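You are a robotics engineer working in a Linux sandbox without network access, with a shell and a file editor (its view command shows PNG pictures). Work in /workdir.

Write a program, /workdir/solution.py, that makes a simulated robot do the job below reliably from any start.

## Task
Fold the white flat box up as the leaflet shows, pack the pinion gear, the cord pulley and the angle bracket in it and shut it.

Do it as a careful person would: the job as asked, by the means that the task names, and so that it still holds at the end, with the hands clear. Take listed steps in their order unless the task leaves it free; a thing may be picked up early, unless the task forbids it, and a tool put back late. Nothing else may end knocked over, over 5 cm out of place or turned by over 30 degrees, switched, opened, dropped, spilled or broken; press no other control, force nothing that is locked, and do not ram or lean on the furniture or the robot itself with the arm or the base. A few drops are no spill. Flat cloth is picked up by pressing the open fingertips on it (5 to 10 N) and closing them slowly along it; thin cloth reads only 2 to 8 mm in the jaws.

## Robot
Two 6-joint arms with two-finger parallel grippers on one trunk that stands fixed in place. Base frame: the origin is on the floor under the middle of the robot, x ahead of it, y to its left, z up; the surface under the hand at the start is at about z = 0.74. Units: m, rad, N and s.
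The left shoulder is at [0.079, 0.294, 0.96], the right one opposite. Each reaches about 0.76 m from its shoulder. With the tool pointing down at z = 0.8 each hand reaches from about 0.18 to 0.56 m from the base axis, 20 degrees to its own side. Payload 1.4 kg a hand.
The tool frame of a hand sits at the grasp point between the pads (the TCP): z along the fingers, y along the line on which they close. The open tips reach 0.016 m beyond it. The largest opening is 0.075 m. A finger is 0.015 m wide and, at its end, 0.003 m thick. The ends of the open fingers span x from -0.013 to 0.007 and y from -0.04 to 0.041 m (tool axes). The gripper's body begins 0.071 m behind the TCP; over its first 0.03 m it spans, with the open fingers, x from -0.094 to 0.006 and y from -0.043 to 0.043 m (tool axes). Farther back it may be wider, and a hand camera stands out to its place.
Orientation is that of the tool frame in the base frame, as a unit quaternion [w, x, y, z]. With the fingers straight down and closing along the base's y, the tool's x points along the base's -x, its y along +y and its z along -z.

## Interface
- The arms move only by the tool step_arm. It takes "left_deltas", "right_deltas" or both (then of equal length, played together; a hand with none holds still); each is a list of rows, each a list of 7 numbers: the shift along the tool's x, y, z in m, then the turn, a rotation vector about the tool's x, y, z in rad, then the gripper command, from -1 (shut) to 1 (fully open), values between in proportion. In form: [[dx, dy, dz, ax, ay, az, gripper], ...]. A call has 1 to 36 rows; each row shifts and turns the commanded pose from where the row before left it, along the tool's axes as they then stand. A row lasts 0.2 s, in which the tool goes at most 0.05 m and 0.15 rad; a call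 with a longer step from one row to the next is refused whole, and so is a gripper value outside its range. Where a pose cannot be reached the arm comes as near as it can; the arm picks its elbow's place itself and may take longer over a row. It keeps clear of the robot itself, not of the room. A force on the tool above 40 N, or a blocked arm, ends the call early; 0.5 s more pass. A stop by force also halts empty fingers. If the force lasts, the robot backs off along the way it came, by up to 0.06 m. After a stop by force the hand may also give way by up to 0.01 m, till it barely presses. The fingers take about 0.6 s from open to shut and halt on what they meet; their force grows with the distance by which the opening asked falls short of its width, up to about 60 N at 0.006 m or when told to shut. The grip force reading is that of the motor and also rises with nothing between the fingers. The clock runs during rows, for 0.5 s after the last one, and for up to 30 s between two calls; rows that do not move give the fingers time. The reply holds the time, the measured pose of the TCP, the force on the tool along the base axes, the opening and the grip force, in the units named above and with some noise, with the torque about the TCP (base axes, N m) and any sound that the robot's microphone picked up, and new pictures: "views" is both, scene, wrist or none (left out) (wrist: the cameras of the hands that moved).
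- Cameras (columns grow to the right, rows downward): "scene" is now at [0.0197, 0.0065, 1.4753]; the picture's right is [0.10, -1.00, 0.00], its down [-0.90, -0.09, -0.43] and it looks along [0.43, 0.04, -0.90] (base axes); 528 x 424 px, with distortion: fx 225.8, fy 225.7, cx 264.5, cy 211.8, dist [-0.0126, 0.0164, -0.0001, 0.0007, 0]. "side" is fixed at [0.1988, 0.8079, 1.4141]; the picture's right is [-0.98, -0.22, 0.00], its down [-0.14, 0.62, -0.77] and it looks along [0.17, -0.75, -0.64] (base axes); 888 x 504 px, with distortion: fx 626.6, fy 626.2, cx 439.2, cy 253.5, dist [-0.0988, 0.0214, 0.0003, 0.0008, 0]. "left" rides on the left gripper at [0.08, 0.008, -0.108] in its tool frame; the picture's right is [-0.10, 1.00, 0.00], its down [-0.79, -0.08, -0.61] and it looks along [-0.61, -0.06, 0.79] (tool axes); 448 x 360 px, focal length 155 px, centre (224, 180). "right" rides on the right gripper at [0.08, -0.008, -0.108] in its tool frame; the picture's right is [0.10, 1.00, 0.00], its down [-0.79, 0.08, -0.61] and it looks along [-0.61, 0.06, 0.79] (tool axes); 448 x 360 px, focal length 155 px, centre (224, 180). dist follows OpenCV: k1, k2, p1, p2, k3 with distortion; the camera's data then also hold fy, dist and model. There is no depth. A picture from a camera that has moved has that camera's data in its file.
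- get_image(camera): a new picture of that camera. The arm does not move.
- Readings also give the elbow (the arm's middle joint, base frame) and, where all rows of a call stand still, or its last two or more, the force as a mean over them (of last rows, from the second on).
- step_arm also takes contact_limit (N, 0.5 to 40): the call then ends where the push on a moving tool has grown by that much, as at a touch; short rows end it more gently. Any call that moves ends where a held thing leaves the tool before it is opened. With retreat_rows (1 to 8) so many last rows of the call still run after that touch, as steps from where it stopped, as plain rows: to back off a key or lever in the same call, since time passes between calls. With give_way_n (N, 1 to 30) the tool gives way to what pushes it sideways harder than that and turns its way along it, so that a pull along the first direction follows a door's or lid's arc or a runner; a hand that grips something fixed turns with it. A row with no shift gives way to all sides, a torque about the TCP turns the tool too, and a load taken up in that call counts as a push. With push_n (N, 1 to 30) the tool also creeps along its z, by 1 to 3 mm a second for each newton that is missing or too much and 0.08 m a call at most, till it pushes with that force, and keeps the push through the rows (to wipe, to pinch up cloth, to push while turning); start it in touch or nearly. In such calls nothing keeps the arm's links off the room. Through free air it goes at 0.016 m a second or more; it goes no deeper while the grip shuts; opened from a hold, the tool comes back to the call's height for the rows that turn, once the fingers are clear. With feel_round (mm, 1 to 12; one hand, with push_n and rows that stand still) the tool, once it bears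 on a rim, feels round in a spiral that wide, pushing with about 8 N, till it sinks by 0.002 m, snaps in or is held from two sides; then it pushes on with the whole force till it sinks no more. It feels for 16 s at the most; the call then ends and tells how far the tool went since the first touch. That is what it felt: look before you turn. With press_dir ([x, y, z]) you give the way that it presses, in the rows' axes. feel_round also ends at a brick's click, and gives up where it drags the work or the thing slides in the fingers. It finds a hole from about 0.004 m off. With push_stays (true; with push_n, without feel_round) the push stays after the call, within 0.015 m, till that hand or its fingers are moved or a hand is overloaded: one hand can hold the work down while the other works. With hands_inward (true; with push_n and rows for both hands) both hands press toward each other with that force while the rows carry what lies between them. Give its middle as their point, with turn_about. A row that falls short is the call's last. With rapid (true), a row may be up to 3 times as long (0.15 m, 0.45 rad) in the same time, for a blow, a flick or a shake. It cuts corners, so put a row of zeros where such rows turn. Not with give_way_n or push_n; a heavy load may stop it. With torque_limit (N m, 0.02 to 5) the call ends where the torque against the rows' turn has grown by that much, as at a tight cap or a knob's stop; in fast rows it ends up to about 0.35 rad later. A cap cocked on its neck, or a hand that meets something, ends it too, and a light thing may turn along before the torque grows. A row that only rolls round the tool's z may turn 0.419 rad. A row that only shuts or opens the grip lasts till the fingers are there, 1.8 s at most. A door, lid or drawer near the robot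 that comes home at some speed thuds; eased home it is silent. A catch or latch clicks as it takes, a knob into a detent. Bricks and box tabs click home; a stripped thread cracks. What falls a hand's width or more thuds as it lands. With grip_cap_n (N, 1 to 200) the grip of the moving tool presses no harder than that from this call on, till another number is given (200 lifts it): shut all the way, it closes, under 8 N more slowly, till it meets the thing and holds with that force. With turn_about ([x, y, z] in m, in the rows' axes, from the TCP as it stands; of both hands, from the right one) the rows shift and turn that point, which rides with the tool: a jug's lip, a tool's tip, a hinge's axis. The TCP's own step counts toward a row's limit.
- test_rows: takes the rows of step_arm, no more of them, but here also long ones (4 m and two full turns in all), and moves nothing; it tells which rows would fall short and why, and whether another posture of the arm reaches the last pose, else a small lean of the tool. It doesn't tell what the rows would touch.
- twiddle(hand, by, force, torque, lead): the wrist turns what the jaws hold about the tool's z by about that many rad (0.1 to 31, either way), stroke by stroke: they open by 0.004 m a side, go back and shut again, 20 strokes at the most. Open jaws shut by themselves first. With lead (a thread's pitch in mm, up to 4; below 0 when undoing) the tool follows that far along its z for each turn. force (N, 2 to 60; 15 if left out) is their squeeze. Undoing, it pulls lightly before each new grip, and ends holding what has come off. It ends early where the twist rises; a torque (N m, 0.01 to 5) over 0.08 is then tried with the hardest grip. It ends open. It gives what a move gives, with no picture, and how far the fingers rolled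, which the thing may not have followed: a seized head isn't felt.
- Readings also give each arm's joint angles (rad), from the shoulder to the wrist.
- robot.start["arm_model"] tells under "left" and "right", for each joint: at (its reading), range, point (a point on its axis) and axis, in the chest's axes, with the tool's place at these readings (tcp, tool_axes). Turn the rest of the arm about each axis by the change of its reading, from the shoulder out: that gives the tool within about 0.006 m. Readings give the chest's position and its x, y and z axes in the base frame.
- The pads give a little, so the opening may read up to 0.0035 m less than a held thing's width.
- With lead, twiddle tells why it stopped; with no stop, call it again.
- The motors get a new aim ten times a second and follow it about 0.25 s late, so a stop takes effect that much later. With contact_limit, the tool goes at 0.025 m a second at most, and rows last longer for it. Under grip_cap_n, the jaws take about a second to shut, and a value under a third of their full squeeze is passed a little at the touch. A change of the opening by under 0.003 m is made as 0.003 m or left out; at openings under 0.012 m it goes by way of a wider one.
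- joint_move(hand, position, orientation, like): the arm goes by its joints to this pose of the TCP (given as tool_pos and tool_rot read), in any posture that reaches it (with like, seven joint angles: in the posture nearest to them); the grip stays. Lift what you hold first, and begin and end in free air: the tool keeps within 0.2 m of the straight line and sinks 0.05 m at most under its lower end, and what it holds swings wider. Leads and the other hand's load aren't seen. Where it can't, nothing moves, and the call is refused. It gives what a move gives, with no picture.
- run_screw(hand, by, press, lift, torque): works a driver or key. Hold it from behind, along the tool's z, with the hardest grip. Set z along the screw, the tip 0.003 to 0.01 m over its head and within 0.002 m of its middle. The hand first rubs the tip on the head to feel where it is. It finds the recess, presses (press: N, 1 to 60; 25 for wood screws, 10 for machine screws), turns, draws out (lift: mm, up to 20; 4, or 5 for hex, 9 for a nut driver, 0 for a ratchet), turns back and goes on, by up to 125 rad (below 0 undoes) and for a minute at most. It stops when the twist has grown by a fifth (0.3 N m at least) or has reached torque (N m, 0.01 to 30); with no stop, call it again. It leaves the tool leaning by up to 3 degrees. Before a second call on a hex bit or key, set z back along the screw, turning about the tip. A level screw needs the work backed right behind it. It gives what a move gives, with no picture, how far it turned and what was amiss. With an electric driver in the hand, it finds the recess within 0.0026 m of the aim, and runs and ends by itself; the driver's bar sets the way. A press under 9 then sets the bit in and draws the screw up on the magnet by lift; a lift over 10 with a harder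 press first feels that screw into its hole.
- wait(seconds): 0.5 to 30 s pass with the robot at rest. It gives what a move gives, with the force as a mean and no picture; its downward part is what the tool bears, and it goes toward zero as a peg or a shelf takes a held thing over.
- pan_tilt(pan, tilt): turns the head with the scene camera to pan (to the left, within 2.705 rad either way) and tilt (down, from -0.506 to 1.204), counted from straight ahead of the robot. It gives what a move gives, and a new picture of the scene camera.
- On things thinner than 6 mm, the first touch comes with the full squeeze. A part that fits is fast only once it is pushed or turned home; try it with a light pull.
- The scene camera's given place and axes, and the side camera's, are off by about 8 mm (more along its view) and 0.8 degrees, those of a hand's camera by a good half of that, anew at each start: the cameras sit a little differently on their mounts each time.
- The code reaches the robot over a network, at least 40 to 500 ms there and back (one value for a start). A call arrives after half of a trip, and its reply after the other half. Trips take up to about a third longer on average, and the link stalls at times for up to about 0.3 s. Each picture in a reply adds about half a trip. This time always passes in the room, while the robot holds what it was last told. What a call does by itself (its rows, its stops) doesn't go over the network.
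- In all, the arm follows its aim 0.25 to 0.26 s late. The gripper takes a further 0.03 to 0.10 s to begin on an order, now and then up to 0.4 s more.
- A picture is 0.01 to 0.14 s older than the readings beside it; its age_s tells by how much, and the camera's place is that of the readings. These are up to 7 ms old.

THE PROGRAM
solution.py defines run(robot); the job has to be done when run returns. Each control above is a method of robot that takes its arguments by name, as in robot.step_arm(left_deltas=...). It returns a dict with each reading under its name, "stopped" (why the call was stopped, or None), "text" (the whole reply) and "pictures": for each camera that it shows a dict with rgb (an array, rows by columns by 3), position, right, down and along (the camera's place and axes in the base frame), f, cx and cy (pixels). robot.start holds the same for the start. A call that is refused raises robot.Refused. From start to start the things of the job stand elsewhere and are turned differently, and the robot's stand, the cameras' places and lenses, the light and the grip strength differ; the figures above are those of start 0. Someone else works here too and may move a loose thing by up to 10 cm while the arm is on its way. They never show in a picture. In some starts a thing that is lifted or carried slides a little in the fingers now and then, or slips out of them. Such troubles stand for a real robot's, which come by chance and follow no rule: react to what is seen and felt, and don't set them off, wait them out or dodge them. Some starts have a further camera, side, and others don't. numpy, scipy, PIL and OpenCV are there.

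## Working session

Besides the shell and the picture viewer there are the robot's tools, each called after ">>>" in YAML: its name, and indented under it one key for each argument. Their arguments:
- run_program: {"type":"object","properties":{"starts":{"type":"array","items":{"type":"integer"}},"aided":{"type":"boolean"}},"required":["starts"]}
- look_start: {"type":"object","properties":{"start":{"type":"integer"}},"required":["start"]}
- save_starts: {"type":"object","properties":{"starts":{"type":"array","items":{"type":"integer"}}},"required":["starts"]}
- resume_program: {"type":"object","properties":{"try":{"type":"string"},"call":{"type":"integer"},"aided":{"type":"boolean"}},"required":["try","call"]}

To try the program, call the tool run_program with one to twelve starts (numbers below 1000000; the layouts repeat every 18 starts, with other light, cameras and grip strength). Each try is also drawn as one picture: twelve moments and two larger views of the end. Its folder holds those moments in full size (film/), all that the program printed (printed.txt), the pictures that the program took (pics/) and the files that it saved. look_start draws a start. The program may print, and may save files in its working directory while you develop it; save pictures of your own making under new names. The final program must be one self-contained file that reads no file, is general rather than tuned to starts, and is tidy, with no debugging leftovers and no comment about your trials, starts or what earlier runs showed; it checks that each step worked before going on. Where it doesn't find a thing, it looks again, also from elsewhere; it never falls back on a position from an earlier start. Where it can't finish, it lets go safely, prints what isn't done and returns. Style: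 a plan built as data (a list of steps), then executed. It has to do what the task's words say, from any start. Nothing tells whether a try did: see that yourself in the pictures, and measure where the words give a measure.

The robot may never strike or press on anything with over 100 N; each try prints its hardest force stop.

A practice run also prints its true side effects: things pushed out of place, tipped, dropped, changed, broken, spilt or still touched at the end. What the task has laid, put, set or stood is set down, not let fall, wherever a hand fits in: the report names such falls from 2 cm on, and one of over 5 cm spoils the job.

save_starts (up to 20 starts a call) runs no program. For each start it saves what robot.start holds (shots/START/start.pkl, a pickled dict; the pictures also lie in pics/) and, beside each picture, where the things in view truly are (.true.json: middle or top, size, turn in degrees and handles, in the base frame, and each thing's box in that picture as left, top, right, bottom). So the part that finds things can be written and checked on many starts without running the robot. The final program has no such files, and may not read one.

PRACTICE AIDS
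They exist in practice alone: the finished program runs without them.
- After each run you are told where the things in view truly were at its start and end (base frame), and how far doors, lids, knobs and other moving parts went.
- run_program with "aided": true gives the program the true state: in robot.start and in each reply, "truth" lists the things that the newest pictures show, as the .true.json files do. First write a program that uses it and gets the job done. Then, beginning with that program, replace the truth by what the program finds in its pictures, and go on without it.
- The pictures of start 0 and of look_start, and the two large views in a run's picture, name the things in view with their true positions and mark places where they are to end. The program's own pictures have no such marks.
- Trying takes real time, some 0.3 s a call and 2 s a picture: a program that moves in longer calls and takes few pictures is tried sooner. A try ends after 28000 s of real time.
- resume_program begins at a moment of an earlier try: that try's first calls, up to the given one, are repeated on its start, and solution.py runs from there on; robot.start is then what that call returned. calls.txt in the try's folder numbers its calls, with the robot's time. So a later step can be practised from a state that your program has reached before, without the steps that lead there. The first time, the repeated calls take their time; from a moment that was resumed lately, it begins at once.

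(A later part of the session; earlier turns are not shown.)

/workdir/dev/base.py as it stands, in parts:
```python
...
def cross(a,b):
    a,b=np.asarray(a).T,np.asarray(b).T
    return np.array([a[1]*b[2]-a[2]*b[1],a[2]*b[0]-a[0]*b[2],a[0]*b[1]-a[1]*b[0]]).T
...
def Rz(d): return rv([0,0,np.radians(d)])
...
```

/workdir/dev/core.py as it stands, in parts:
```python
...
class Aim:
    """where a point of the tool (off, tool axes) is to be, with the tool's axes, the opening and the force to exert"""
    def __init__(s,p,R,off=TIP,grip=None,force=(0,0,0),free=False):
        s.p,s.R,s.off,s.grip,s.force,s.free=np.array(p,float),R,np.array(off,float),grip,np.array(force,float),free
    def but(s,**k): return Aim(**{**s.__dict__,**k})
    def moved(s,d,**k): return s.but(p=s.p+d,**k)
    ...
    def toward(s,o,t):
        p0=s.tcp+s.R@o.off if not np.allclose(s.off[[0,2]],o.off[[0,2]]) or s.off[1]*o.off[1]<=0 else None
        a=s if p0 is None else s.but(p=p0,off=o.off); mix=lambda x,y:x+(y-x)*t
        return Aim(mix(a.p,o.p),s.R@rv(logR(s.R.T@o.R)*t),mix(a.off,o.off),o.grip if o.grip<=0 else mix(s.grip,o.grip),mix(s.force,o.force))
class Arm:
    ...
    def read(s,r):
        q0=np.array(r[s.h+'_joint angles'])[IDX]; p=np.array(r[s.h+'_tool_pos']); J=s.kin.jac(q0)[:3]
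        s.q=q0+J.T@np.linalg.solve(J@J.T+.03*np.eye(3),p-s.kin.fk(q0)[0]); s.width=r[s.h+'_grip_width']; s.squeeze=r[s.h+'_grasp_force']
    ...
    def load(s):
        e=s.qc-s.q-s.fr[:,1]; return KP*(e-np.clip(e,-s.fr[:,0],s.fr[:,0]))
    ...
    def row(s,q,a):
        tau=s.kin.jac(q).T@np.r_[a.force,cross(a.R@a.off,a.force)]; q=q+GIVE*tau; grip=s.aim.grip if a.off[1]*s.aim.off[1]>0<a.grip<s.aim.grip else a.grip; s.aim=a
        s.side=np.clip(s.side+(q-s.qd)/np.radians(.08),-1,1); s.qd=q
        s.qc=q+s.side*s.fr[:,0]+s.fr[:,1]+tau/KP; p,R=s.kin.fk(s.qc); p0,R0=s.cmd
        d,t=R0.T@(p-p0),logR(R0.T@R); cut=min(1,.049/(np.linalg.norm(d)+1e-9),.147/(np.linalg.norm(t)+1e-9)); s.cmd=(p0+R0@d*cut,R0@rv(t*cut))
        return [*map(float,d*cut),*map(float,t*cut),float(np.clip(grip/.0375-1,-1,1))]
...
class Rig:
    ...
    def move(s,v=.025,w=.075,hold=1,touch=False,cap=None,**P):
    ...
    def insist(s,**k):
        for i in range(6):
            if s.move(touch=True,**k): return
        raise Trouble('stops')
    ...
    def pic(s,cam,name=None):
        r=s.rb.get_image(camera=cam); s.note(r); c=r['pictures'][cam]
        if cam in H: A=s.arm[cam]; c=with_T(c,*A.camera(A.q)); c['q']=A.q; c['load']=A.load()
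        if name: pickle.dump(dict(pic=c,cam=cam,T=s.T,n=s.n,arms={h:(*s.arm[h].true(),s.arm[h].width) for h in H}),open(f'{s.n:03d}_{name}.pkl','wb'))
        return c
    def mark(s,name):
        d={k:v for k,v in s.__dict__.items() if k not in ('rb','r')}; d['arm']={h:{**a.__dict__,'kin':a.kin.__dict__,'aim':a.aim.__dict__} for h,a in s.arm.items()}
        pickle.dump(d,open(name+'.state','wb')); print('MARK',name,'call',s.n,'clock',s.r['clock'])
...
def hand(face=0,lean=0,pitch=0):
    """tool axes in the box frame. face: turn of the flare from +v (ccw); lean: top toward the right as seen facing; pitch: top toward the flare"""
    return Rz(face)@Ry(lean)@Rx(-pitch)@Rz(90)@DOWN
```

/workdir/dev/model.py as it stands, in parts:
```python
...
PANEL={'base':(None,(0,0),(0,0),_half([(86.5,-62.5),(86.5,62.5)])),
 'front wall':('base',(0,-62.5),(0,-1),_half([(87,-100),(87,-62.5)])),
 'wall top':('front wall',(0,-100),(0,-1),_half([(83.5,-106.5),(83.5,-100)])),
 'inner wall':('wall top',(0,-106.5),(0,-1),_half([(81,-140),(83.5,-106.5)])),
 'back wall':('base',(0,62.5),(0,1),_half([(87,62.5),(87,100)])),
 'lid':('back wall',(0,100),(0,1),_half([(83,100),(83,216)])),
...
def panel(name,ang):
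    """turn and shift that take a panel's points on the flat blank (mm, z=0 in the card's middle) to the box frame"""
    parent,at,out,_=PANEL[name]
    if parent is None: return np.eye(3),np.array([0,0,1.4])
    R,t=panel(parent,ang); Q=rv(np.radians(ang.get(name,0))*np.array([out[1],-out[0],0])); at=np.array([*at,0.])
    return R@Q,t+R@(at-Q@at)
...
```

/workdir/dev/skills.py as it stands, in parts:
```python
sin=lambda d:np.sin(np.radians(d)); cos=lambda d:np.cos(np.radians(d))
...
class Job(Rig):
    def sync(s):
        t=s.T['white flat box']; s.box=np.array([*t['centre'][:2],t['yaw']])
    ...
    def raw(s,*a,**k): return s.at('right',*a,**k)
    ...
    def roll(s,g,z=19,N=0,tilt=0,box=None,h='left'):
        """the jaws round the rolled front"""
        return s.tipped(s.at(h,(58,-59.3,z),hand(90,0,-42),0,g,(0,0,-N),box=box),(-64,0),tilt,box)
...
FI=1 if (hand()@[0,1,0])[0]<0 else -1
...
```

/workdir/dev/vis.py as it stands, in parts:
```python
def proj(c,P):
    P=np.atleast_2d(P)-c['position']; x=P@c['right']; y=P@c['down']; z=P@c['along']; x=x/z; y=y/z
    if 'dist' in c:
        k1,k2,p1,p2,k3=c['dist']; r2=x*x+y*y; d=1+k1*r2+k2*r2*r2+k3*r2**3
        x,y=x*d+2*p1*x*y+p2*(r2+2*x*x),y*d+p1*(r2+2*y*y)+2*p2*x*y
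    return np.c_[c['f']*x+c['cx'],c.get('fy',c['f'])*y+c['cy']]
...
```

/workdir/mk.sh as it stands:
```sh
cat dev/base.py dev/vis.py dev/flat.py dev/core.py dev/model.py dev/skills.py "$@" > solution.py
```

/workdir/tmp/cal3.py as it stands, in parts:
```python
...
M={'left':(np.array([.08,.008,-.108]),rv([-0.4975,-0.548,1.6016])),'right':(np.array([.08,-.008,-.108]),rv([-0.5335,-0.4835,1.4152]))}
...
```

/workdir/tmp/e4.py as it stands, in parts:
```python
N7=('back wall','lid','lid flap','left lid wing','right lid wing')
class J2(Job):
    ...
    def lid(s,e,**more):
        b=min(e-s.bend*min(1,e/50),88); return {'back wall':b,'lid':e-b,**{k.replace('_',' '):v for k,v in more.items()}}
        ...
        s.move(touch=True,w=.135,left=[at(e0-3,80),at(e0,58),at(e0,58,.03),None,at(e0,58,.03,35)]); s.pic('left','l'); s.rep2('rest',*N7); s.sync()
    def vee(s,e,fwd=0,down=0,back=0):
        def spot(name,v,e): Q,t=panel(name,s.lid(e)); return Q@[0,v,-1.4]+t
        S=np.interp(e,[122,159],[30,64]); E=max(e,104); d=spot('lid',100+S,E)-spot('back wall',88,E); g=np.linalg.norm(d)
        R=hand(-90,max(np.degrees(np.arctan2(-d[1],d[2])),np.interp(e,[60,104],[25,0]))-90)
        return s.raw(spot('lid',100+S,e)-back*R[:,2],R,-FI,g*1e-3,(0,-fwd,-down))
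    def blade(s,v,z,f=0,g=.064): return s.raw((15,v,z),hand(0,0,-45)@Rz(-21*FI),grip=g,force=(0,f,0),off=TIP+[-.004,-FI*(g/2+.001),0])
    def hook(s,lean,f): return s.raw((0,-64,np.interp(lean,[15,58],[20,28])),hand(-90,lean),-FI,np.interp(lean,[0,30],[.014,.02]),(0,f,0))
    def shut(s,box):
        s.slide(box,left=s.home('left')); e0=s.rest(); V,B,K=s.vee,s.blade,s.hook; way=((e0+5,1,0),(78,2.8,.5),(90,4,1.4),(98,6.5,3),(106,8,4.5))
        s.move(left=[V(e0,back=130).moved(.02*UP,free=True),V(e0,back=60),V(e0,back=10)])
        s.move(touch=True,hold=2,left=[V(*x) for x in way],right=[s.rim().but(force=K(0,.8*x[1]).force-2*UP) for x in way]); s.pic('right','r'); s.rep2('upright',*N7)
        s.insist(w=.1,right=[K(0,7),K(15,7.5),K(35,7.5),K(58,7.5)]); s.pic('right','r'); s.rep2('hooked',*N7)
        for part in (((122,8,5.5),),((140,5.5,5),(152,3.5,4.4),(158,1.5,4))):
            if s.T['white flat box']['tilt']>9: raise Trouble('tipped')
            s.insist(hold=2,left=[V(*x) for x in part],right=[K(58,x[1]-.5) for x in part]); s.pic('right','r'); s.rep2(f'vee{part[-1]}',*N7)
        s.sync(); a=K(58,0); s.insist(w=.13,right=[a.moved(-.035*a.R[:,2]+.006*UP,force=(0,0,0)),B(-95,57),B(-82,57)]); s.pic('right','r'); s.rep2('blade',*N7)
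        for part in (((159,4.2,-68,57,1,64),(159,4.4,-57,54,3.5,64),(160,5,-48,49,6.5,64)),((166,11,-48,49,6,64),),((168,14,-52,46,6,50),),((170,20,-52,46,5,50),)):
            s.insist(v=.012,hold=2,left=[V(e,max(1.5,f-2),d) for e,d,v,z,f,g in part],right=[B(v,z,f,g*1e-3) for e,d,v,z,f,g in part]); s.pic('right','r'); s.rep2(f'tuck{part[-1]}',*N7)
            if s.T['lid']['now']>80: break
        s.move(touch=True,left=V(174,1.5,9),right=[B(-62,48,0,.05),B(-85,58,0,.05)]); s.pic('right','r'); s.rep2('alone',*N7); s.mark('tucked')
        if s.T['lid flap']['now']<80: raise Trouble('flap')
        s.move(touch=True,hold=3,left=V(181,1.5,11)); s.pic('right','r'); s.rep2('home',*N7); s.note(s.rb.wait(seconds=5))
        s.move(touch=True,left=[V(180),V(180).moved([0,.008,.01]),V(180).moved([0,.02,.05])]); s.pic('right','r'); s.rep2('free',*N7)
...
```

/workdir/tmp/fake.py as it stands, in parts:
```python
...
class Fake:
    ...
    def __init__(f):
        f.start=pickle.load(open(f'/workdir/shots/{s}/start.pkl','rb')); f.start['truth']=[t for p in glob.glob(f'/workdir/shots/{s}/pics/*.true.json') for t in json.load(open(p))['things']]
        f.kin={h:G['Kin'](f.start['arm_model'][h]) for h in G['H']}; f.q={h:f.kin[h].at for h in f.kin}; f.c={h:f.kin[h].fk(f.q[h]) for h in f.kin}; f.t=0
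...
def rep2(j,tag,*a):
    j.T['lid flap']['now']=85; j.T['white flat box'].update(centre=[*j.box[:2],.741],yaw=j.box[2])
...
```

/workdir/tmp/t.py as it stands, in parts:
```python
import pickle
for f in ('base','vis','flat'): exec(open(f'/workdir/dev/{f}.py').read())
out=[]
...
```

```bash
cd /workdir; cat dev/vis.py dev/flat.py; cat tmp/fake.py; cat dev/sheet.py; tail -15 tmp/e3.py; tail -40 runs/055_start5/printed.txt
```

```text
def proj(c,P):
    P=np.atleast_2d(P)-c['position']; x=P@c['right']; y=P@c['down']; z=P@c['along']; x=x/z; y=y/z
    if 'dist' in c:
        k1,k2,p1,p2,k3=c['dist']; r2=x*x+y*y; d=1+k1*r2+k2*r2*r2+k3*r2**3
        x,y=x*d+2*p1*x*y+p2*(r2+2*x*x),y*d+p1*(r2+2*y*y)+2*p2*x*y
    return np.c_[c['f']*x+c['cx'],c.get('fy',c['f'])*y+c['cy']]
def rect(c,O,U,V,ur,vr,res):
    us=np.arange(ur[0],ur[1],res); vs=np.arange(vr[0],vr[1],res)
    P=O+us[None,:,None]*U+vs[:,None,None]*V
    m=proj(c,P.reshape(-1,3)).reshape(len(vs),len(us),2).astype(np.float32)-.5
    return cv2.remap(np.ascontiguousarray(c['rgb'][...,::-1]),m[...,0],m[...,1],cv2.INTER_CUBIC)
def grid(im,ur,vr,res,step=.01):
    ov=im.copy()
    for u in np.arange(np.ceil(ur[0]/step),ur[1]/step):
        x=int(round((u*step-ur[0])/res)); cv2.line(ov,(x,0),(x,im.shape[0]),(0,0,255) if u==0 else (255,200,0),1)
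        if u%2==0: cv2.putText(im,str(int(round(u*step*1000))),(x+1,12),0,.4,(0,255,255),1);cv2.putText(ov,str(int(round(u*step*1000))),(x+1,12),0,.4,(0,255,255),1)
    for v in np.arange(np.ceil(vr[0]/step),vr[1]/step):
        y=int(round((v*step-vr[0])/res)); cv2.line(ov,(0,y),(im.shape[1],y),(0,0,255) if v==0 else (255,200,0),1)
        if v%2==0: cv2.putText(im,str(int(round(v*step*1000))),(1,y-1),0,.4,(0,255,255),1);cv2.putText(ov,str(int(round(v*step*1000))),(1,y-1),0,.4,(0,255,255),1)
    return cv2.addWeighted(im,.7,ov,.3,0)
HALF=np.array([(0,244.5),(66,244.5),(78,216),(83,216),(83,208),(111,197.5),(111,139),(104.5,125.5),(95,113.5),(83,107),(83,100),(87,100),(90,105),(112,105),(121.5,86),(121.5,59.5),(124,59.5),(124,-59.5),(121.5,-59.5),(121.5,-86),(112,-105),(90,-105),(87,-100),(83.5,-100),(83.5,-106.5),(81,-140),(65,-140),(64,-143),(31,-143),(30,-140),(0,-140)])*1e-3
OUT=np.vstack([HALF[:-1],(HALF*[-1,1])[::-1][:-1]])
def samples(poly,step=.004,sign=1):
    P=[];N=[]
    for a,b in zip(poly,np.roll(poly,-1,0)):
        L=np.linalg.norm(b-a)
        if L<.009: continue
        t=(b-a)/L; k=max(1,int((L-.004)/step))
        for s in (np.arange(k)+.5)/k: P.append(a+t*(.002+s*(L-.004))); N.append(sign*np.array([-t[1],t[0]]))
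    return np.array(P),np.array(N)
SP,SN=samples(OUT)
def cam_T(c): return np.array(c['position'],float),Rot.from_matrix(np.c_[c['right'],c['down'],c['along']]).as_matrix()
def with_T(c,p,R): return dict(c,position=p,right=R[:,0],down=R[:,1],along=R[:,2])
def fit_cam(c,box,ranges=(25,16,10,6,4,3,3),ztop=.743):
    """camera pose from the flat blank at box=(x,y,yaw)"""
    Rb=Rz(box[2]); P=np.c_[SP,np.zeros(len(SP))]@Rb.T+[box[0],box[1],ztop]; N=np.c_[SN,np.zeros(len(SN))]@Rb.T
    T=np.cross(N,[0,0,1.]); g=cv2.GaussianBlur(c['rgb'][...,2].astype(np.float32),(0,0),.6); h,w=g.shape
    p,R=cam_T(c); p0,R0=p,R; mid=P.mean(0)
    for rg in ranges:
        cc=with_T(c,p,R); x=proj(cc,P); t=proj(cc,P+1e-3*T)-x; t/=np.linalg.norm(t,axis=1)[:,None]; n=np.c_[-t[:,1],t[:,0]]; n*=np.sign(((proj(cc,P+1e-3*N)-x)*n).sum(1))[:,None]
        s=np.arange(-rg-2,rg+2.01,.5); X=(x[:,None]+s[None,:,None]*n[:,None]-.5).astype(np.float32)
        I=cv2.remap(g,X[...,0],X[...,1],cv2.INTER_LINEAR,borderValue=np.nan)
        D=(I[:,:-2]-I[:,2:])[:,3:-3]; out=I[:,8:]; inn=I[:,:-8]; white=np.nanpercentile(I[:,:4],70)
        D=np.nan_to_num(D*(inn>.65*white)*(out>.22*white)*(out<.8*inn)); k=np.clip(D.argmax(1),1,D.shape[1]-2); i=np.arange(len(k))
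        a,b,d=D[i,k-1],D[i,k],D[i,k+1]; ok=(b>.06*white)&(a>0)&(d>0)&(b>=a)&(b>=d)&((P-p)@R[:,2]>.03)
        off=s[4:-4][k]+.25*(a-d)/np.minimum(a-2*b+d,-1e-6); tg=x+off[:,None]*n
        if ok.sum()<20: return None
        def res(v): return ((proj(with_T(c,p+v[:3],rv(v[3:])@R),P[ok])-tg[ok])*n[ok]).sum(1)
        for it in range(4):
            r=res(np.zeros(6)); J=np.array([(res(np.eye(6)[j]*1e-5)-r)/1e-5 for j in range(6)]).T
            W=1/(1+(r/max(.5,rg/5))**2); Pr=np.diag([1/.01**2]*3+[1/.06**2]*3)*(rg/3)**2*.3
            A=J.T@(W[:,None]*J)+Pr; v=-np.linalg.solve(A,J.T@(W*r)+Pr@np.r_[p-p0,logR(R@R0.T)]); p=p+v[:3]; R=rv(v[3:])@R
    return dict(p=p,R=R,rms=np.sqrt((W*r*r).sum()/W.sum()),n=int((abs(r)<1).sum()),P=P[ok][abs(r)<1.2],tg=tg[ok][abs(r)<1.2],nrm=n[ok][abs(r)<1.2],A=A)
def find_tip(rgb,guess):
    x0,y0=int(guess[0])-16,int(guess[1])-14
    g=cv2.resize(rgb[y0:y0+36,x0:x0+32].max(2).astype(np.float32),None,fx=4,fy=4,interpolation=cv2.INTER_CUBIC)
    dark=np.percentile(g[-24:],15); bg=np.median(g[:16])
    for it in range(2):
        m=(g<(dark+bg)/2).astype(np.uint8); n,lab=cv2.connectedComponents(m); row=lab[-1][lab[-1]>0]
        if not len(row) or bg<dark+30: return None
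        m=lab==np.bincount(row).argmax(); ys,xs=np.nonzero(m); top=ys.min()
        if top<12: return None
        x=xs[ys<top+8].mean(); bg=np.median(g[top-12:top-6,max(0,int(x)-8):int(x)+8])
    if np.ptp(xs[ys<top+8])>28: return None
    return np.array([x0+(x+.5)/4,y0+top/4])
# kinematic stand-in for the robot: checks reach and catches typos before a real try
import sys; sys.path.insert(0,'/workdir/tmp'); import geo
import sys,json,glob,pickle,numpy as np,os
src=open('/workdir/solution.py').read(); G={'__name__':'sol'}; exec(src,G)
s=int(sys.argv[1]) if len(sys.argv)>1 else 7
class Fake:
    class Refused(Exception): pass
    def __init__(f):
        f.start=pickle.load(open(f'/workdir/shots/{s}/start.pkl','rb')); f.start['truth']=[t for p in glob.glob(f'/workdir/shots/{s}/pics/*.true.json') for t in json.load(open(p))['things']]
        f.kin={h:G['Kin'](f.start['arm_model'][h]) for h in G['H']}; f.q={h:f.kin[h].at for h in f.kin}; f.c={h:f.kin[h].fk(f.q[h]) for h in f.kin}; f.t=0
    def step_arm(f,**k):
        r=dict(f.start,text='',stopped=None,truth=None); f.t+=.7+.2*max(len(k.get(h+'_deltas',[])) for h in f.kin)
        for h in f.kin:
            for row in k.get(h+'_deltas',[]):
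                assert np.linalg.norm(row[:3])<=.05 and np.linalg.norm(row[3:6])<=.15,row
                p,R=f.c[h]; f.c[h]=(p+R@row[:3],R@G['rv'](row[3:6])); f.q[h]=f.kin[h].ik(*f.c[h],f.q[h],lim=False)[0]
            r[h+'_joint angles']=np.insert(f.q[h],2,0); r[h+'_tool_pos']=f.kin[h].fk(f.q[h])[0]
        return r
    def wait(f,seconds): return f.step_arm(left_deltas=[])
    def get_image(f,camera): return dict(f.start,truth=None,pictures={camera:f.start['pictures']['scene']})
os.makedirs('/workdir/tmp/fk',exist_ok=True); os.chdir('/workdir/tmp/fk')
G['fit_cam']=lambda *a:dict(n=99); G['calibrate']=lambda *a:0; G['Arm'].learn=G['Arm'].touched=lambda *a:None; G['Rig'].settle=lambda *a,**k:None; G['print']=lambda *a,**k:print(*a) if a[0]=='to' else None
J=G['Job']; d0=J.drag
def drag(j,goal): d0(j,goal); j.T['white flat box'].update(centre=[*goal[:2],.741],yaw=goal[2])
J.drag=drag; l0=J.lift_side
def lift(j,h): l0(j,h); j.T.setdefault(h+' side',dict(at=0))['now']=15
ss=J.stand_side
def stand(j,h,*a): ss(j,h,*a); j.T[h+' side']['now']=87
J.stand_side=stand; J.lift_side=lift; rf=J.raise_front
def raisef(j,*a): j.T['front wall']['now']=30; j.T['wall top']['now']=60; rf(j,*a)
J.raise_front=raisef; tb=J.turn_box
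def turn(j,goal): tb(j,goal); j.T['white flat box'].update(centre=[*goal[:2],.741],yaw=goal[2]); j.sync()
sh=J.shift
def shift(j,h,n,f,pi,p,*a): sh(j,h,n,f,pi,p,*a); j.T[n]['centre']=[*p[:2],.75]
J.shift=shift
J.turn_box=turn; J.rest=lambda j:(rep2(j,0),setattr(j,"bend",4),46)[2]
Rig=G['Rig']; pl=Rig.plan
def plan(j,P,v,w):
    out=pl(j,P,v,w); m=[9,9,9,9,9]
    for i in range(len(next(iter(out.values())))):
        W=[]; C=[]
        for h in G['H']:
            A=j.arm[h]; q,a=out[h][i] if h in out else (A.qd,A.aim); W.append(geo.world(*A.pose(q),a.grip)); C.append(geo.world(*A.pose(q+A.kin.jac(q).T@np.r_[a.force,G['cross'](a.R@a.off,a.force)]/G['KP']),a.grip))
        m=np.minimum(m,[geo.gap(*W),min(map(geo.plat,W+C)),min(w[60:,2].min() for w in W)-.74,min(geo.gap(*C),geo.gap(C[0],W[1]),geo.gap(W[0],C[1])),min((.61+(w[:,2]-.74)*.577-w[:,0]).min() for w in W)])
    if m[0]<.045 or m[3]<.035 or m[1]<.035 or m[2]<.012 or m[4]<.012: print('tight at call',j.n+1,'hands/platform/table/commanded/leaflet',np.round(m*1e3),sys._getframe(2).f_code.co_name,sys._getframe(2).f_lineno)
    return out
Rig.plan=plan
fk=Fake(); r0=G["restore"]
def rs(rb,*a):
    b=r0(rb,*a)
    for h in G["H"]: fk.q[h]=b.arm[h].qc; fk.c[h]=b.arm[h].cmd
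    return b
G["restore"]=rs
rb=J.raise_back
def raiseb(j): j.T['white flat box']['tilt']=9; j.T['back wall']['now']=60; rb(j)
J.raise_back=raiseb
r2=J.rep2
def rep2(j,tag,*a):
    j.T['lid flap']['now']=85; j.T['white flat box'].update(centre=[*j.box[:2],.741],yaw=j.box[2])
J.rep2=rep2
G['LEAST']=0; G["run"](fk); print('fake ok',round(fk.t),'s')
import sys,glob,pickle,cv2,numpy as np
exec(open('/workdir/dev/base.py').read());exec(open('/workdir/dev/vis.py').read())
# usage: sheet.py run pattern [cols] [width] [halfsize m] [first] [last]
run=glob.glob(f'/workdir/runs/{sys.argv[1]}*'); pats=sys.argv[2].split(','); cols=int(sys.argv[3]) if len(sys.argv)>3 else 4; W=int(sys.argv[4]) if len(sys.argv)>4 else 400; hs=float(sys.argv[5]) if len(sys.argv)>5 else .2
a=int(sys.argv[6]) if len(sys.argv)>6 else 0; z=int(sys.argv[7]) if len(sys.argv)>7 else 9999
out=[]
for fn in sorted(f for r in run for p in pats for f in glob.glob(f'{r}/*_{p}.pkl')):
    d=pickle.load(open(fn,'rb')); c=d['pic']; im=c['rgb'][...,::-1]
    if not a<=d['n']<=z: continue
    if 'q' in c: x,y,r=224,150,min(180,hs*900)
    else:
        C=np.array(d['T']['white flat box']['centre'])+[0,0,.03]; x,y=proj(c,C)[0]; r=hs*c['f']/((C-c['position'])@c['along'])
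    s=W/(2*r); M=np.array([[s,0,W/2-x*s],[0,s,W*.4-y*s]]); o=cv2.warpAffine(np.ascontiguousarray(im),M,(W,int(W*.8)),flags=cv2.INTER_CUBIC)
    cv2.putText(o,fn.split('/')[-1][:-4],(3,14),0,.5,(0,255,255),1); out.append(o)
while len(out)%cols: out.append(out[0]*0)
cv2.imwrite('/workdir/tmp/a.png',np.vstack([np.hstack(out[i:i+cols]) for i in range(0,len(out),cols)]))
        s.slide(box,left=s.home('left')); s.move(touch=True,right=[s.rim(N=0),s.rim(.026,N=0),None,s.rim(.026,65,0)]); e0=s.rest(); V,B=s.vee,s.blade
        s.move(right=[B(-95,70).but(free=True),B(-80,30),B(-67,30)],left=[V(e0,back=110).moved(.02*UP,free=True),V(e0,back=60),V(e0,back=10)]); s.pic('right','r'); s.pic('left','l'); s.rep2('ready',*N7); s.sync(); s.mark('ready')
        for part in (((e0+5,1,.3),(78,2,1),(92,3,1.8),(107,4,2.5),(122,5,3)),((140,5,3.5),(157,4,4),(157,1.2,4))):
            s.move(touch=True,hold=2,left=[V(*x) for x in part],right=[B(-64,30,x[1]) for x in part]); s.pic('right','r'); s.rep2(f'vee{part[-1]}',*N7)
        s.sync(); s.move(touch=True,right=[B(-74,32),B(-76,52),B(-68,52)]); s.pic('right','r'); s.rep2('blade',*N7)
        for part in (((157,-60,51,3),),((159,-50,50,6.5),),((166,-50,49,6.5),),((172,-52,49,5),)):
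            s.move(touch=True,v=.012,hold=2,left=[V(e,f,4+(e>160)*2) for e,v,z,f in part],right=[B(v,z,f) for e,v,z,f in part]); s.pic('right','r'); s.rep2(f'tuck{part[-1]}',*N7)
        s.move(touch=True,left=V(172,1,5),right=[B(-60,50),B(-80,60)]); s.pic('right','r'); s.rep2('alone',*N7); s.mark('tucked')
        if s.T['lid flap']['now']<72: raise Trouble('flap')
        s.move(touch=True,hold=3,left=V(181,1.5,11)); s.pic('right','r'); s.rep2('home',*N7); s.note(s.rb.wait(seconds=5))
        s.move(touch=True,left=[V(180),V(180).moved([0,.008,.01]),V(180).moved([0,.02,.05])]); s.pic('right','r'); s.rep2('free',*N7)
def run(robot):
    s=restore(robot,'/workdir/runs/042_start5/packed.state',J2); s.sync(); s.turn_box(SIDEWAYS)
    s.raise_back(); s.mark('up'); s.fold_wing(1,25,(.36,-.09,25)); s.fold_wing(-1,20,(.47,-.09,10)); s.mark('wings'); s.fold_flap((.39,-.1,-30)); s.mark('flap')
    s.shut((.37,-.02,0)); s.away(*H); s.note(s.rb.wait(seconds=10)); s.pic('scene','c'); s.rep2('end',*N7)
   rest 44 3.0 0.9 True
237 upright l[ 2 58 62] F[  0 -10  -4] w43.2 g0 r[  1 -54  19] F[ 0  6 -1] w8.6 g54 bw=91 l=18 lf=54? llw=91 rlw=92 box[378 -19 742] -1 t0
239 hooked l[ 0 54 61] F[ 0 -7 -4] w43.2 g0 r[  2 -63  28] F[0 6 1] w20.2 g1 bw=91 l=20 lf=54? llw=91 rlw=92 box[377 -24 741] -1 t0
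241 vee(122, 8, 5.5) l[-1 47 56] F[-1 -6 -5] w43.2 g0 r[  2 -63  28] F[0 6 1] w20.2 g1 bw=91 l=39 lf=54 llw=91 rlw=92 box[377 -24 741] -1 t0
243 vee(159, 2, 5.2) l[-1 25 51] F[ 0 -3 -6] w55.4 g0 r[  0 -67  25] F[ 0  2 -1] w19.8 g0 bw=91 l=68 lf=56 llw=91 rlw=92 box[377 -26 741] -1 t0
245 blade l[-5 25 50] F[ 0 -2 -4] w55.4 g0 r[ 13 -78  56] F[ 2  4 -5] w60.8 g0 bw=91 l=70 lf=48 llw=91 rlw=92 box[376 -28 741] -1 t0
247 tuck(159, 5.6, -57, 54, 3.5) l[-5 25 52] F[ 0 -4 -6] w55.4 g0 r[ 13 -60  49] F[ 2  7 -5] w60.8 g0 bw=91 l=68 lf=84 llw=91 rlw=92 box[376 -28 741] -1 t0
249 tuck(160, 6, -49, 48.5, 7) l[-5 24 52] F[ 0 -8 -7] w55.1 g0 r[ 13 -50  47] F[ 2 11 -5] w60.8 g0 bw=91 l=67 lf=106 llw=91 rlw=92 box[377 -29 741] -1 t0
251 tuck(166, 9, -49, 48, 7) l[-5 24 52] F[  0  -9 -13] w55.1 g0 r[ 13 -50  46] F[ 2 11 -5] w60.8 g0 bw=91 l=67 lf=106 llw=91 rlw=92 box[377 -29 741] -1 t0
253 tuck(172, 11, -49, 48, 6) l[-5 26 51] F[  0  -9 -16] w55.1 g0 r[ 13 -50  46] F[ 2 10 -5] w60.8 g0 bw=91 l=67 lf=106 llw=91 rlw=92 box[377 -29 741] -1 t0
255 alone l[-4 21 41] F[  0  -2 -10] w52.6 g1 r[ 14 -83  59] F[-1 -1  3] w60.8 g0 bw=91 l=83 lf=45 llw=91 rlw=92 box[377 -31 741] -1 t0
MARK tucked call 255 clock 547.4
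Traceback (most recent call last):
  File "solution.py", line 620, in run
    s.shut((.37,-.02,0)); s.away(*H); s.note(s.rb.wait(seconds=10)); s.pic('scene','c'); s.rep2('end',*N7)
    ~~~~~~^^^^^^^^^^^^^^
  File "solution.py", line 615, in shut
    if s.T['lid flap']['now']<80: raise Trouble('flap')
                                  ^^^^^^^^^^^^^^^^^^^^^
<run_path>.Trouble: flap
```

```bash
cd /workdir; python3 dev/sheet.py 055 r 4 400 .14 245 256; ls runs/055_start5
```

```text
234_c.pkl
237_r.pkl
239_r.pkl
241_r.pkl
243_r.pkl
245_r.pkl
247_r.pkl
249_r.pkl
251_r.pkl
253_r.pkl
255_r.pkl
calls.txt
film
film.png
pics
printed.txt
solution.py
tucked.state
```

View /workdir/tmp/a.png

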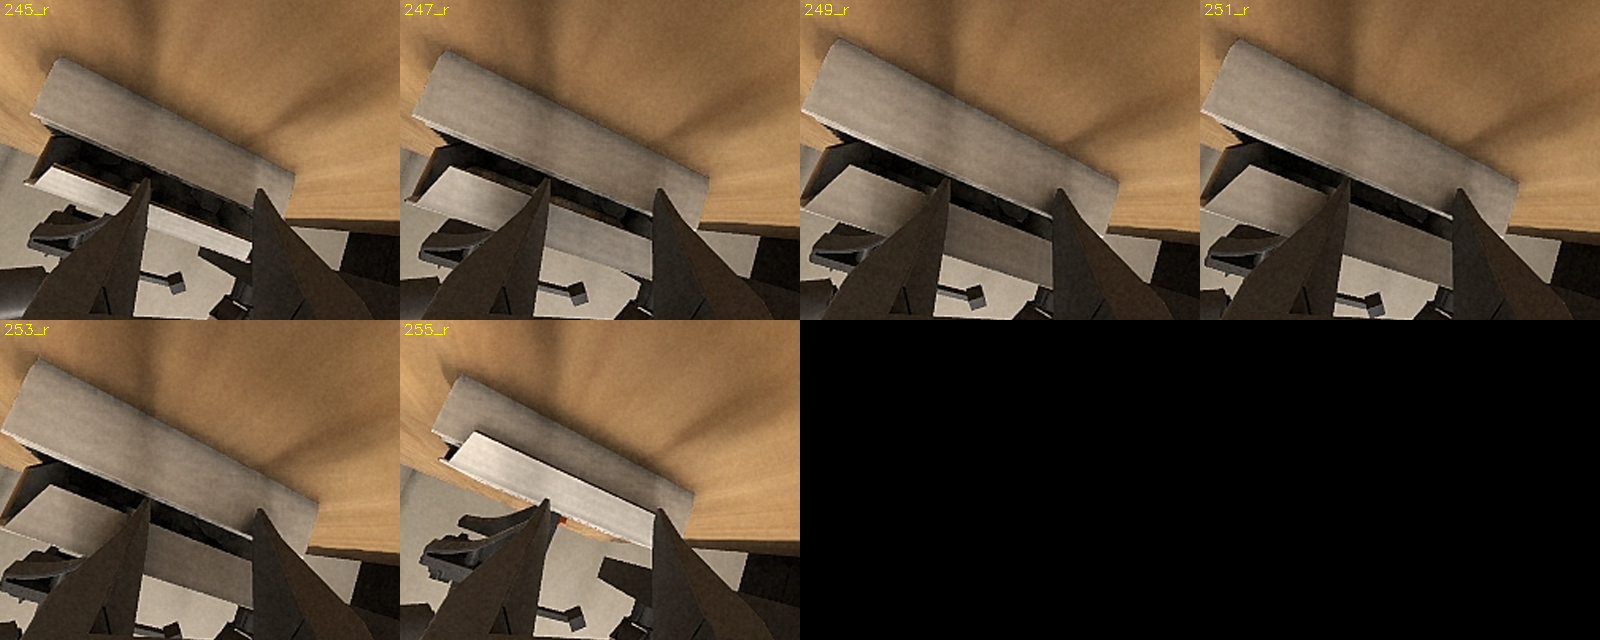

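```bash
cd /workdir; python3 - <<'E'
import re
s=open('dev/core.py').read()
s=s.replace("def __init__(s,p,R,off=TIP,grip=None,force=(0,0,0),free=False):\n        s.p,","def __init__(s,p,R,off=TIP,grip=None,force=(0,0,0),free=False,at=(0,0,0)):\n        s.at=np.array(at,float); s.p,")
s=s.replace("mix(s.force,o.force))","mix(s.force,o.force),at=mix(s.at,o.at))")
s=s.replace("cross(a.R@a.off,a.force)]; q=q+GIVE*tau","cross(a.R@a.off+a.at,a.force)]; q=q+GIVE*tau")
open('dev/core.py','w').write(s)
s=open('tmp/e4.py').read()
s=s.replace("def vee(s,e,fwd=0,down=0,back=0):","def vee(s,e,fwd=0,down=0,back=0,low=0):").replace("[30,64]","[30,48]")
s=s.replace("-FI,g*1e-3,(0,-fwd,-down))","-FI,g*1e-3,(0,-fwd,-down),at=-low*d[2]*1e-3*UP)")
a=s.index("    def blade"); b=s.index("    def hook")
s=s[:a]+'''    def pincer(s,e,a,f,stop,g,lean,out=0):
        Q,t=panel('lid',s.lid(e)); n=np.array([0,cos(a),-sin(a)]); p=Q@[0,216,0]+t-21*np.array([0,sin(a),cos(a)])-(1.4+out)*n
        return s.raw(p,hand(-90,lean),FI,g*1e-3,f*n+[0,stop,0],at=-stop/(f+stop+1e-9)*g*1e-3*sin(lean)*UP)
'''+s[b:]
s=s.replace("s.vee,s.blade,s.hook","s.vee,s.pincer,s.hook").replace("(158,1.5,4)","(158,2,5)").replace("(140,5.5,5),(152,3.5,4.4)","(140,5.5,5.3),(152,3.5,5.2)")
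a=s.index("        s.sync(); a=K(58,0)"); b=s.index("        if s.T['lid flap']['now']<80")
s=s[:a]+'''        s.sync(); a=K(58,0); far=B(160,57,0,0,41,67.5,12); s.insist(w=.13,right=[a.moved(-.035*a.R[:,2]+.002*UP,force=(0,0,0)),far.moved([0,-.028,0]),far]); s.pic('right','r'); s.rep2('ready',*N7); s.sync()
        for part in (((160,55,.3,0,41,67.5),(160,35,3,0,41,67.5)),((160,15,5,.3,41,67.5),(160,0,6.2,1.5,41,67.5)),((164,0,6.2,1.5,33,65),),((168,0,6,1.5,24,62),)):
            s.insist(v=.012,hold=2,left=[V(e,max(2,f*cos(a)+k-1),5.5+(e-160)*.2,0,min(1,f/5)*.75) for e,a,f,k,g,l in part],right=[B(*x) for x in part]); s.pic('right','r'); s.rep2(f'tuck{part[-1]}',*N7)
        s.move(touch=True,left=V(172,1.5,9),right=[B(168,0,0,0,28,62,8),B(168,0,0,0,28,62,30)]); s.pic('right','r'); s.rep2('alone',*N7); s.mark('tucked')
'''+s[b:]
s=s.replace("V(181,1.5,11)","V(181,1.5,14)")
open('tmp/e4.py','w').write(s)
E
sed -i "s/G\['cross'\](a.R@a.off,a.force)/G['cross'](a.R@a.off+a.at,a.force)/" tmp/fake.py; sh mk.sh tmp/e4.py; python3 tmp/fake.py 5
```

```text
fake ok 38 s
```

>>> resume_program:
  try: "052_start5"
  call: 232
  aided: true

```text
start 5: the program crashed; ended at 546 s after 23 calls; force stops 0; side effects: flatbox back is still touched; flatbox lid is still touched; picture: runs/056_start5/film.png
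truly, at the start (base frame, m): white flat box middle [0.326, -0.022, 0.741], turned -68.0 degrees; pinion gear middle [0.318, 0.199, 0.751], turned 121.0 degrees; white flat box inside top [0.327, -0.022, 0.743], turned -68.0 degrees; cord pulley middle [0.202, -0.224, 0.75], turned 76.0 degrees; angle bracket middle [0.3, -0.235, 0.751], turned 76.0 degrees; white flat box left side middle [0.286, 0.075, 0.741], turned to 0.0 degrees (shut 90.0, open 0.0); white flat box left back ear middle [0.361, 0.105, 0.741], turned to 0.0 degrees (shut 90.0, open 0.0); white flat box right front ear middle [0.289, -0.15, 0.741], turned to 0.0 degrees (shut 90.0, open 0.0); white flat box back wall middle [0.401, 0.008, 0.741], turned to -0.0 degrees (shut 90.0, open 0.0); white flat box left front ear middle [0.21, 0.044, 0.741], turned to 0.0 degrees (shut 90.0, open 0.0); white flat box left lid wing middle [0.438, 0.126, 0.741], turned to 0.0 degrees (shut 90.0, open 0.0); white flat box right side middle [0.365, -0.12, 0.741], turned to 0.0 degrees (shut 90.0, open 0.0); white flat box lid middle [0.472, 0.037, 0.741], turned to -0.0 degrees (shut 90.0, open 0.0); white flat box front wall middle [0.25, -0.053, 0.741], turned to -0.0 degrees (shut 90.0, open 0.0); white flat box wall top middle [0.23, -0.061, 0.741], turned to -0.0 degrees (shut 90.0, open 0.0); white flat box right back ear middle [0.44, -0.089, 0.741], turned to 0.0 degrees (shut 90.0, open 0.0)
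truly, at the end (base frame, m): white flat box middle [0.377, -0.027, 0.741], turned 0.0 degrees; pinion gear middle [0.332, 0.37, 0.751], turned 121.0 degrees; white flat box inside top [0.377, -0.025, 0.743], turned 0.0 degrees; cord pulley middle [0.202, -0.224, 0.75], turned 76.0 degrees; angle bracket middle [0.3, -0.235, 0.751], turned 76.0 degrees; white flat box back wall middle [0.377, 0.036, 0.76], turned to 90.6 degrees (shut 90.0, open 0.0); white flat box lid flap middle [0.376, -0.091, 0.78], turned to 35.1 degrees (shut 90.0, open 0.0); white flat box lid middle [0.377, -0.022, 0.783], turned to 84.9 degrees (shut 90.0, open 0.0); white flat box wall top middle [0.376, -0.086, 0.779], turned to 86.3 degrees (shut 90.0, open 0.0); white flat box front wall middle [0.376, -0.089, 0.76], turned to 89.2 degrees (shut 90.0, open 0.0); white flat box inner wall middle [0.376, -0.082, 0.761], turned to 92.6 degrees (shut 90.0, open 0.0); white flat box right back ear middle [0.442, 0.032, 0.76], turned to 89.9 degrees (shut 90.0, open 0.0); white flat box left back ear middle [0.312, 0.033, 0.76], turned to 89.9 degrees (shut 90.0, open 0.0); white flat box right lid wing middle [0.458, -0.026, 0.77], turned to 92.4 degrees (shut 90.0, open 0.0); white flat box left lid wing middle [0.295, -0.025, 0.77], turned to 91.3 degrees (shut 90.0, open 0.0); white flat box right side middle [0.463, -0.027, 0.76], turned to 90.1 degrees (shut 90.0, open 0.0)
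truly, parts that move: white flat box left side turns from 90 (shut) to 0 (open) degrees: 0 at the start, 0 to 90.5 on the way, 90.5 at the end; white flat box left back ear turns from 90 (shut) to 0 (open) degrees: 0 at the start, 0 to 98.3 on the way, 89.9 at the end; white flat box right front ear turns from 90 (shut) to 0 (open) degrees: 0 at the start, 0 to 0 on the way, 0 at the end; white flat box back wall turns from 90 (shut) to 0 (open) degrees: -0 at the start, -0 to 91.1 on the way, 90.6 at the end; white flat box left front ear turns from 90 (shut) to 0 (open) degrees: 0 at the start, 0 to 90 on the way, 90 at the end; white flat box left lid wing turns from 90 (shut) to 0 (open) degrees: 0 at the start, 0 to 91.3 on the way, 91.3 at the end; white flat box right side turns from 90 (shut) to 0 (open) degrees: 0 at the start, 0 to 90.2 on the way, 90.1 at the end; white flat box lid turns from 90 (shut) to 0 (open) degrees: -0 at the start, -0 to 84.9 on the way, 84.9 at the end
   rest 43 3.0 0.5 True
237 upright l[ 1 57 62] F[ 0 -9 -3] w43.2 g1 r[  1 -55  19] F[ 0  6 -1] w8.6 g54 bw=91 l=18 lf=54? llw=91 rlw=92 box[377 -20 741] -1 t0
239 hooked l[ 0 54 61] F[ 0 -7 -3] w43.2 g1 r[  3 -63  28] F[0 6 1] w19.1 g1 bw=91 l=19 lf=54? llw=91 rlw=92 box[377 -23 741] -1 t0
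241 vee(122, 8, 5.5) l[-1 46 56] F[ 0 -6 -4] w43.2 g0 r[  2 -63  28] F[0 6 1] w19.1 g1 bw=91 l=41 lf=54 llw=91 rlw=92 box[377 -23 741] -1 t0
243 vee(158, 2, 5) l[-1 27 50] F[ 0 -3 -5] w54.4 g0 r[  1 -67  25] F[ 0  2 -1] w18.7 g0 bw=91 l=69 lf=56 llw=91 rlw=92 box[377 -26 741] -1 t0
245 ready l[-5 27 50] F[ 0 -2 -4] w54.4 g0 r[  1 -72  77] F[1 2 0] w41.4 g0 bw=91 l=69 lf=53 llw=91 rlw=92 box[376 -29 741] -1 t0
247 tuck(160, 35, 3, 0, 41, 67.5) l[-2 24 47] F[ 0 -2 -4] w54.4 g0 r[  1 -60  58] F[-1  4 -2] w41.4 g0 bw=90 l=76 lf=57 llw=91 rlw=92 box[377 -31 741] -1 t0
249 tuck(160, 0, 6.2, 1.5, 41, 67.5) l[-2 21 48] F[ 0 -7 -2] w54.7 g2 r[  0 -47  60] F[ 1 10 -1] w41.8 g0 bw=85 l=83 lf=56 llw=91 rlw=92 box[376 -28 741] -1 t0
251 tuck(164, 0, 6.2, 1.5, 33, 65) l[-3 20 45] F[ 0 -7 -5] w54.7 g1 r[ -1 -47  55] F[ 0  8 -1] w33.1 g0 bw=90 l=81 lf=55 llw=91 rlw=92 box[376 -25 741] -1 t0
253 tuck(168, 0, 6, 1.5, 24, 62) l[-2 20 43] F[ 0 -7 -6] w54.7 g1 r[  2 -48  49] F[ 0  8 -2] w26.6 g24 bw=91 l=83 lf=50 llw=91 rlw=92 box[377 -25 741] 0 t0
255 alone l[-1 19 41] F[ 0 -1 -9] w52.2 g3 r[ -1 -82  42] F[0 0 0] w28.4 g0 bw=91 l=85 lf=35 llw=91 rlw=92 box[377 -27 741] 0 t0
MARK tucked call 255 clock 545.4
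Traceback (most recent call last):
  File "solution.py", line 622, in run
    s.shut((.37,-.02,0)); s.away(*H); s.note(s.rb.wait(seconds=10)); s.pic('scene','c'); s.rep2('end',*N7)
    ~~~~~~^^^^^^^^^^^^^^
  File "solution.py", line 617, in shut
    if s.T['lid flap']['now']<80: raise Trouble('flap')
                                  ^^^^^^^^^^^^^^^^^^^^^
<run_path>.Trouble: flap
```

```bash
cd /workdir; python3 dev/sheet.py 056 r 3 500 .14 245 256
```

```text
(no output)
```

View /workdir/tmp/a.png

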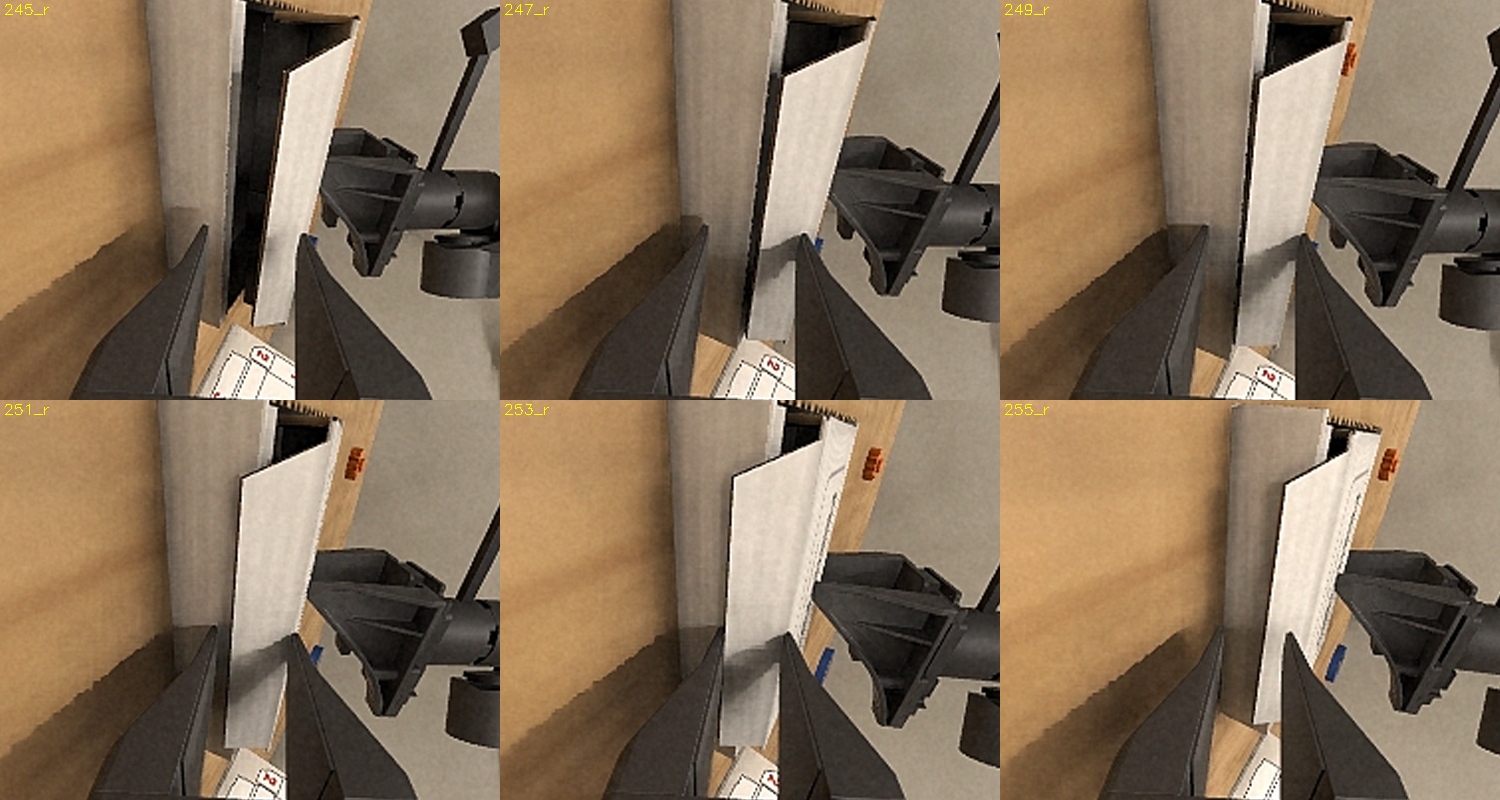

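```bash
cd /workdir; cat > dev/ov.py <<'E'
# usage: ov.py run pattern cols width halfsize first last : model with true angles drawn over the pictures
import sys,glob,pickle,cv2,numpy as np
for f in ('base','vis','flat','core','model'): exec(open(f'/workdir/dev/{f}.py').read())
run=glob.glob(f'/workdir/runs/{sys.argv[1]}*'); pats=sys.argv[2].split(','); cols=int(sys.argv[3]); W=int(sys.argv[4]); hs=float(sys.argv[5]); a=int(sys.argv[6]); z=int(sys.argv[7]); out=[]
for fn in sorted(f for r in run for p in pats for f in glob.glob(f'{r}/*_{p}.pkl')):
    d=pickle.load(open(fn,'rb')); c=d['pic']; im=c['rgb'][...,::-1]; T=d['T']
    if not a<=d['n']<=z: continue
    b=T['white flat box']; O=np.array([*b['centre'][:2],.74]); B=Rz(b['yaw'])
    if 'q' in c: x,y,r=224,150,min(180,hs*900)
    else: C=O+[0,0,.03]; x,y=proj(c,C)[0]; r=hs*c['f']/((C-c['position'])@c['along'])
    s=W/(2*r); M=np.array([[s,0,W/2-x*s],[0,s,W*.4-y*s]]); o=cv2.warpAffine(np.ascontiguousarray(im),M,(W,int(W*.8)),flags=cv2.INTER_CUBIC)
    ang={n:T[n]['now'] for n in PANEL if n in T}
    for n,(_,_,_,poly) in PANEL.items():
        Q,t=panel(n,ang); P=np.array([O+B@(Q@[u,v,0]+t)*1e-3 for u,v in poly])
        for p,q in zip(P,np.roll(P,-1,0)):
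            L=p+(q-p)*np.linspace(0,1,12)[:,None]; L=L[(L-c['position'])@c['along']>.02]
            if len(L)>1: X=(proj(c,L)-.5)*s+M[:,2]; cv2.polylines(o,[np.int32(X*8)],False,(0,0,255) if 'lid' in n else (0,255,0),1,cv2.LINE_AA,3)
    cv2.putText(o,fn.split('/')[-1][:-4],(3,14),0,.5,(0,255,255),1); out.append(o)
while len(out)%cols: out.append(out[0]*0)
cv2.imwrite('/workdir/tmp/a.png',np.vstack([np.hstack(out[i:i+cols]) for i in range(0,len(out),cols)]))
E
python3 dev/ov.py 056 r 2 750 .14 245 247
```

```text
(no output)
```

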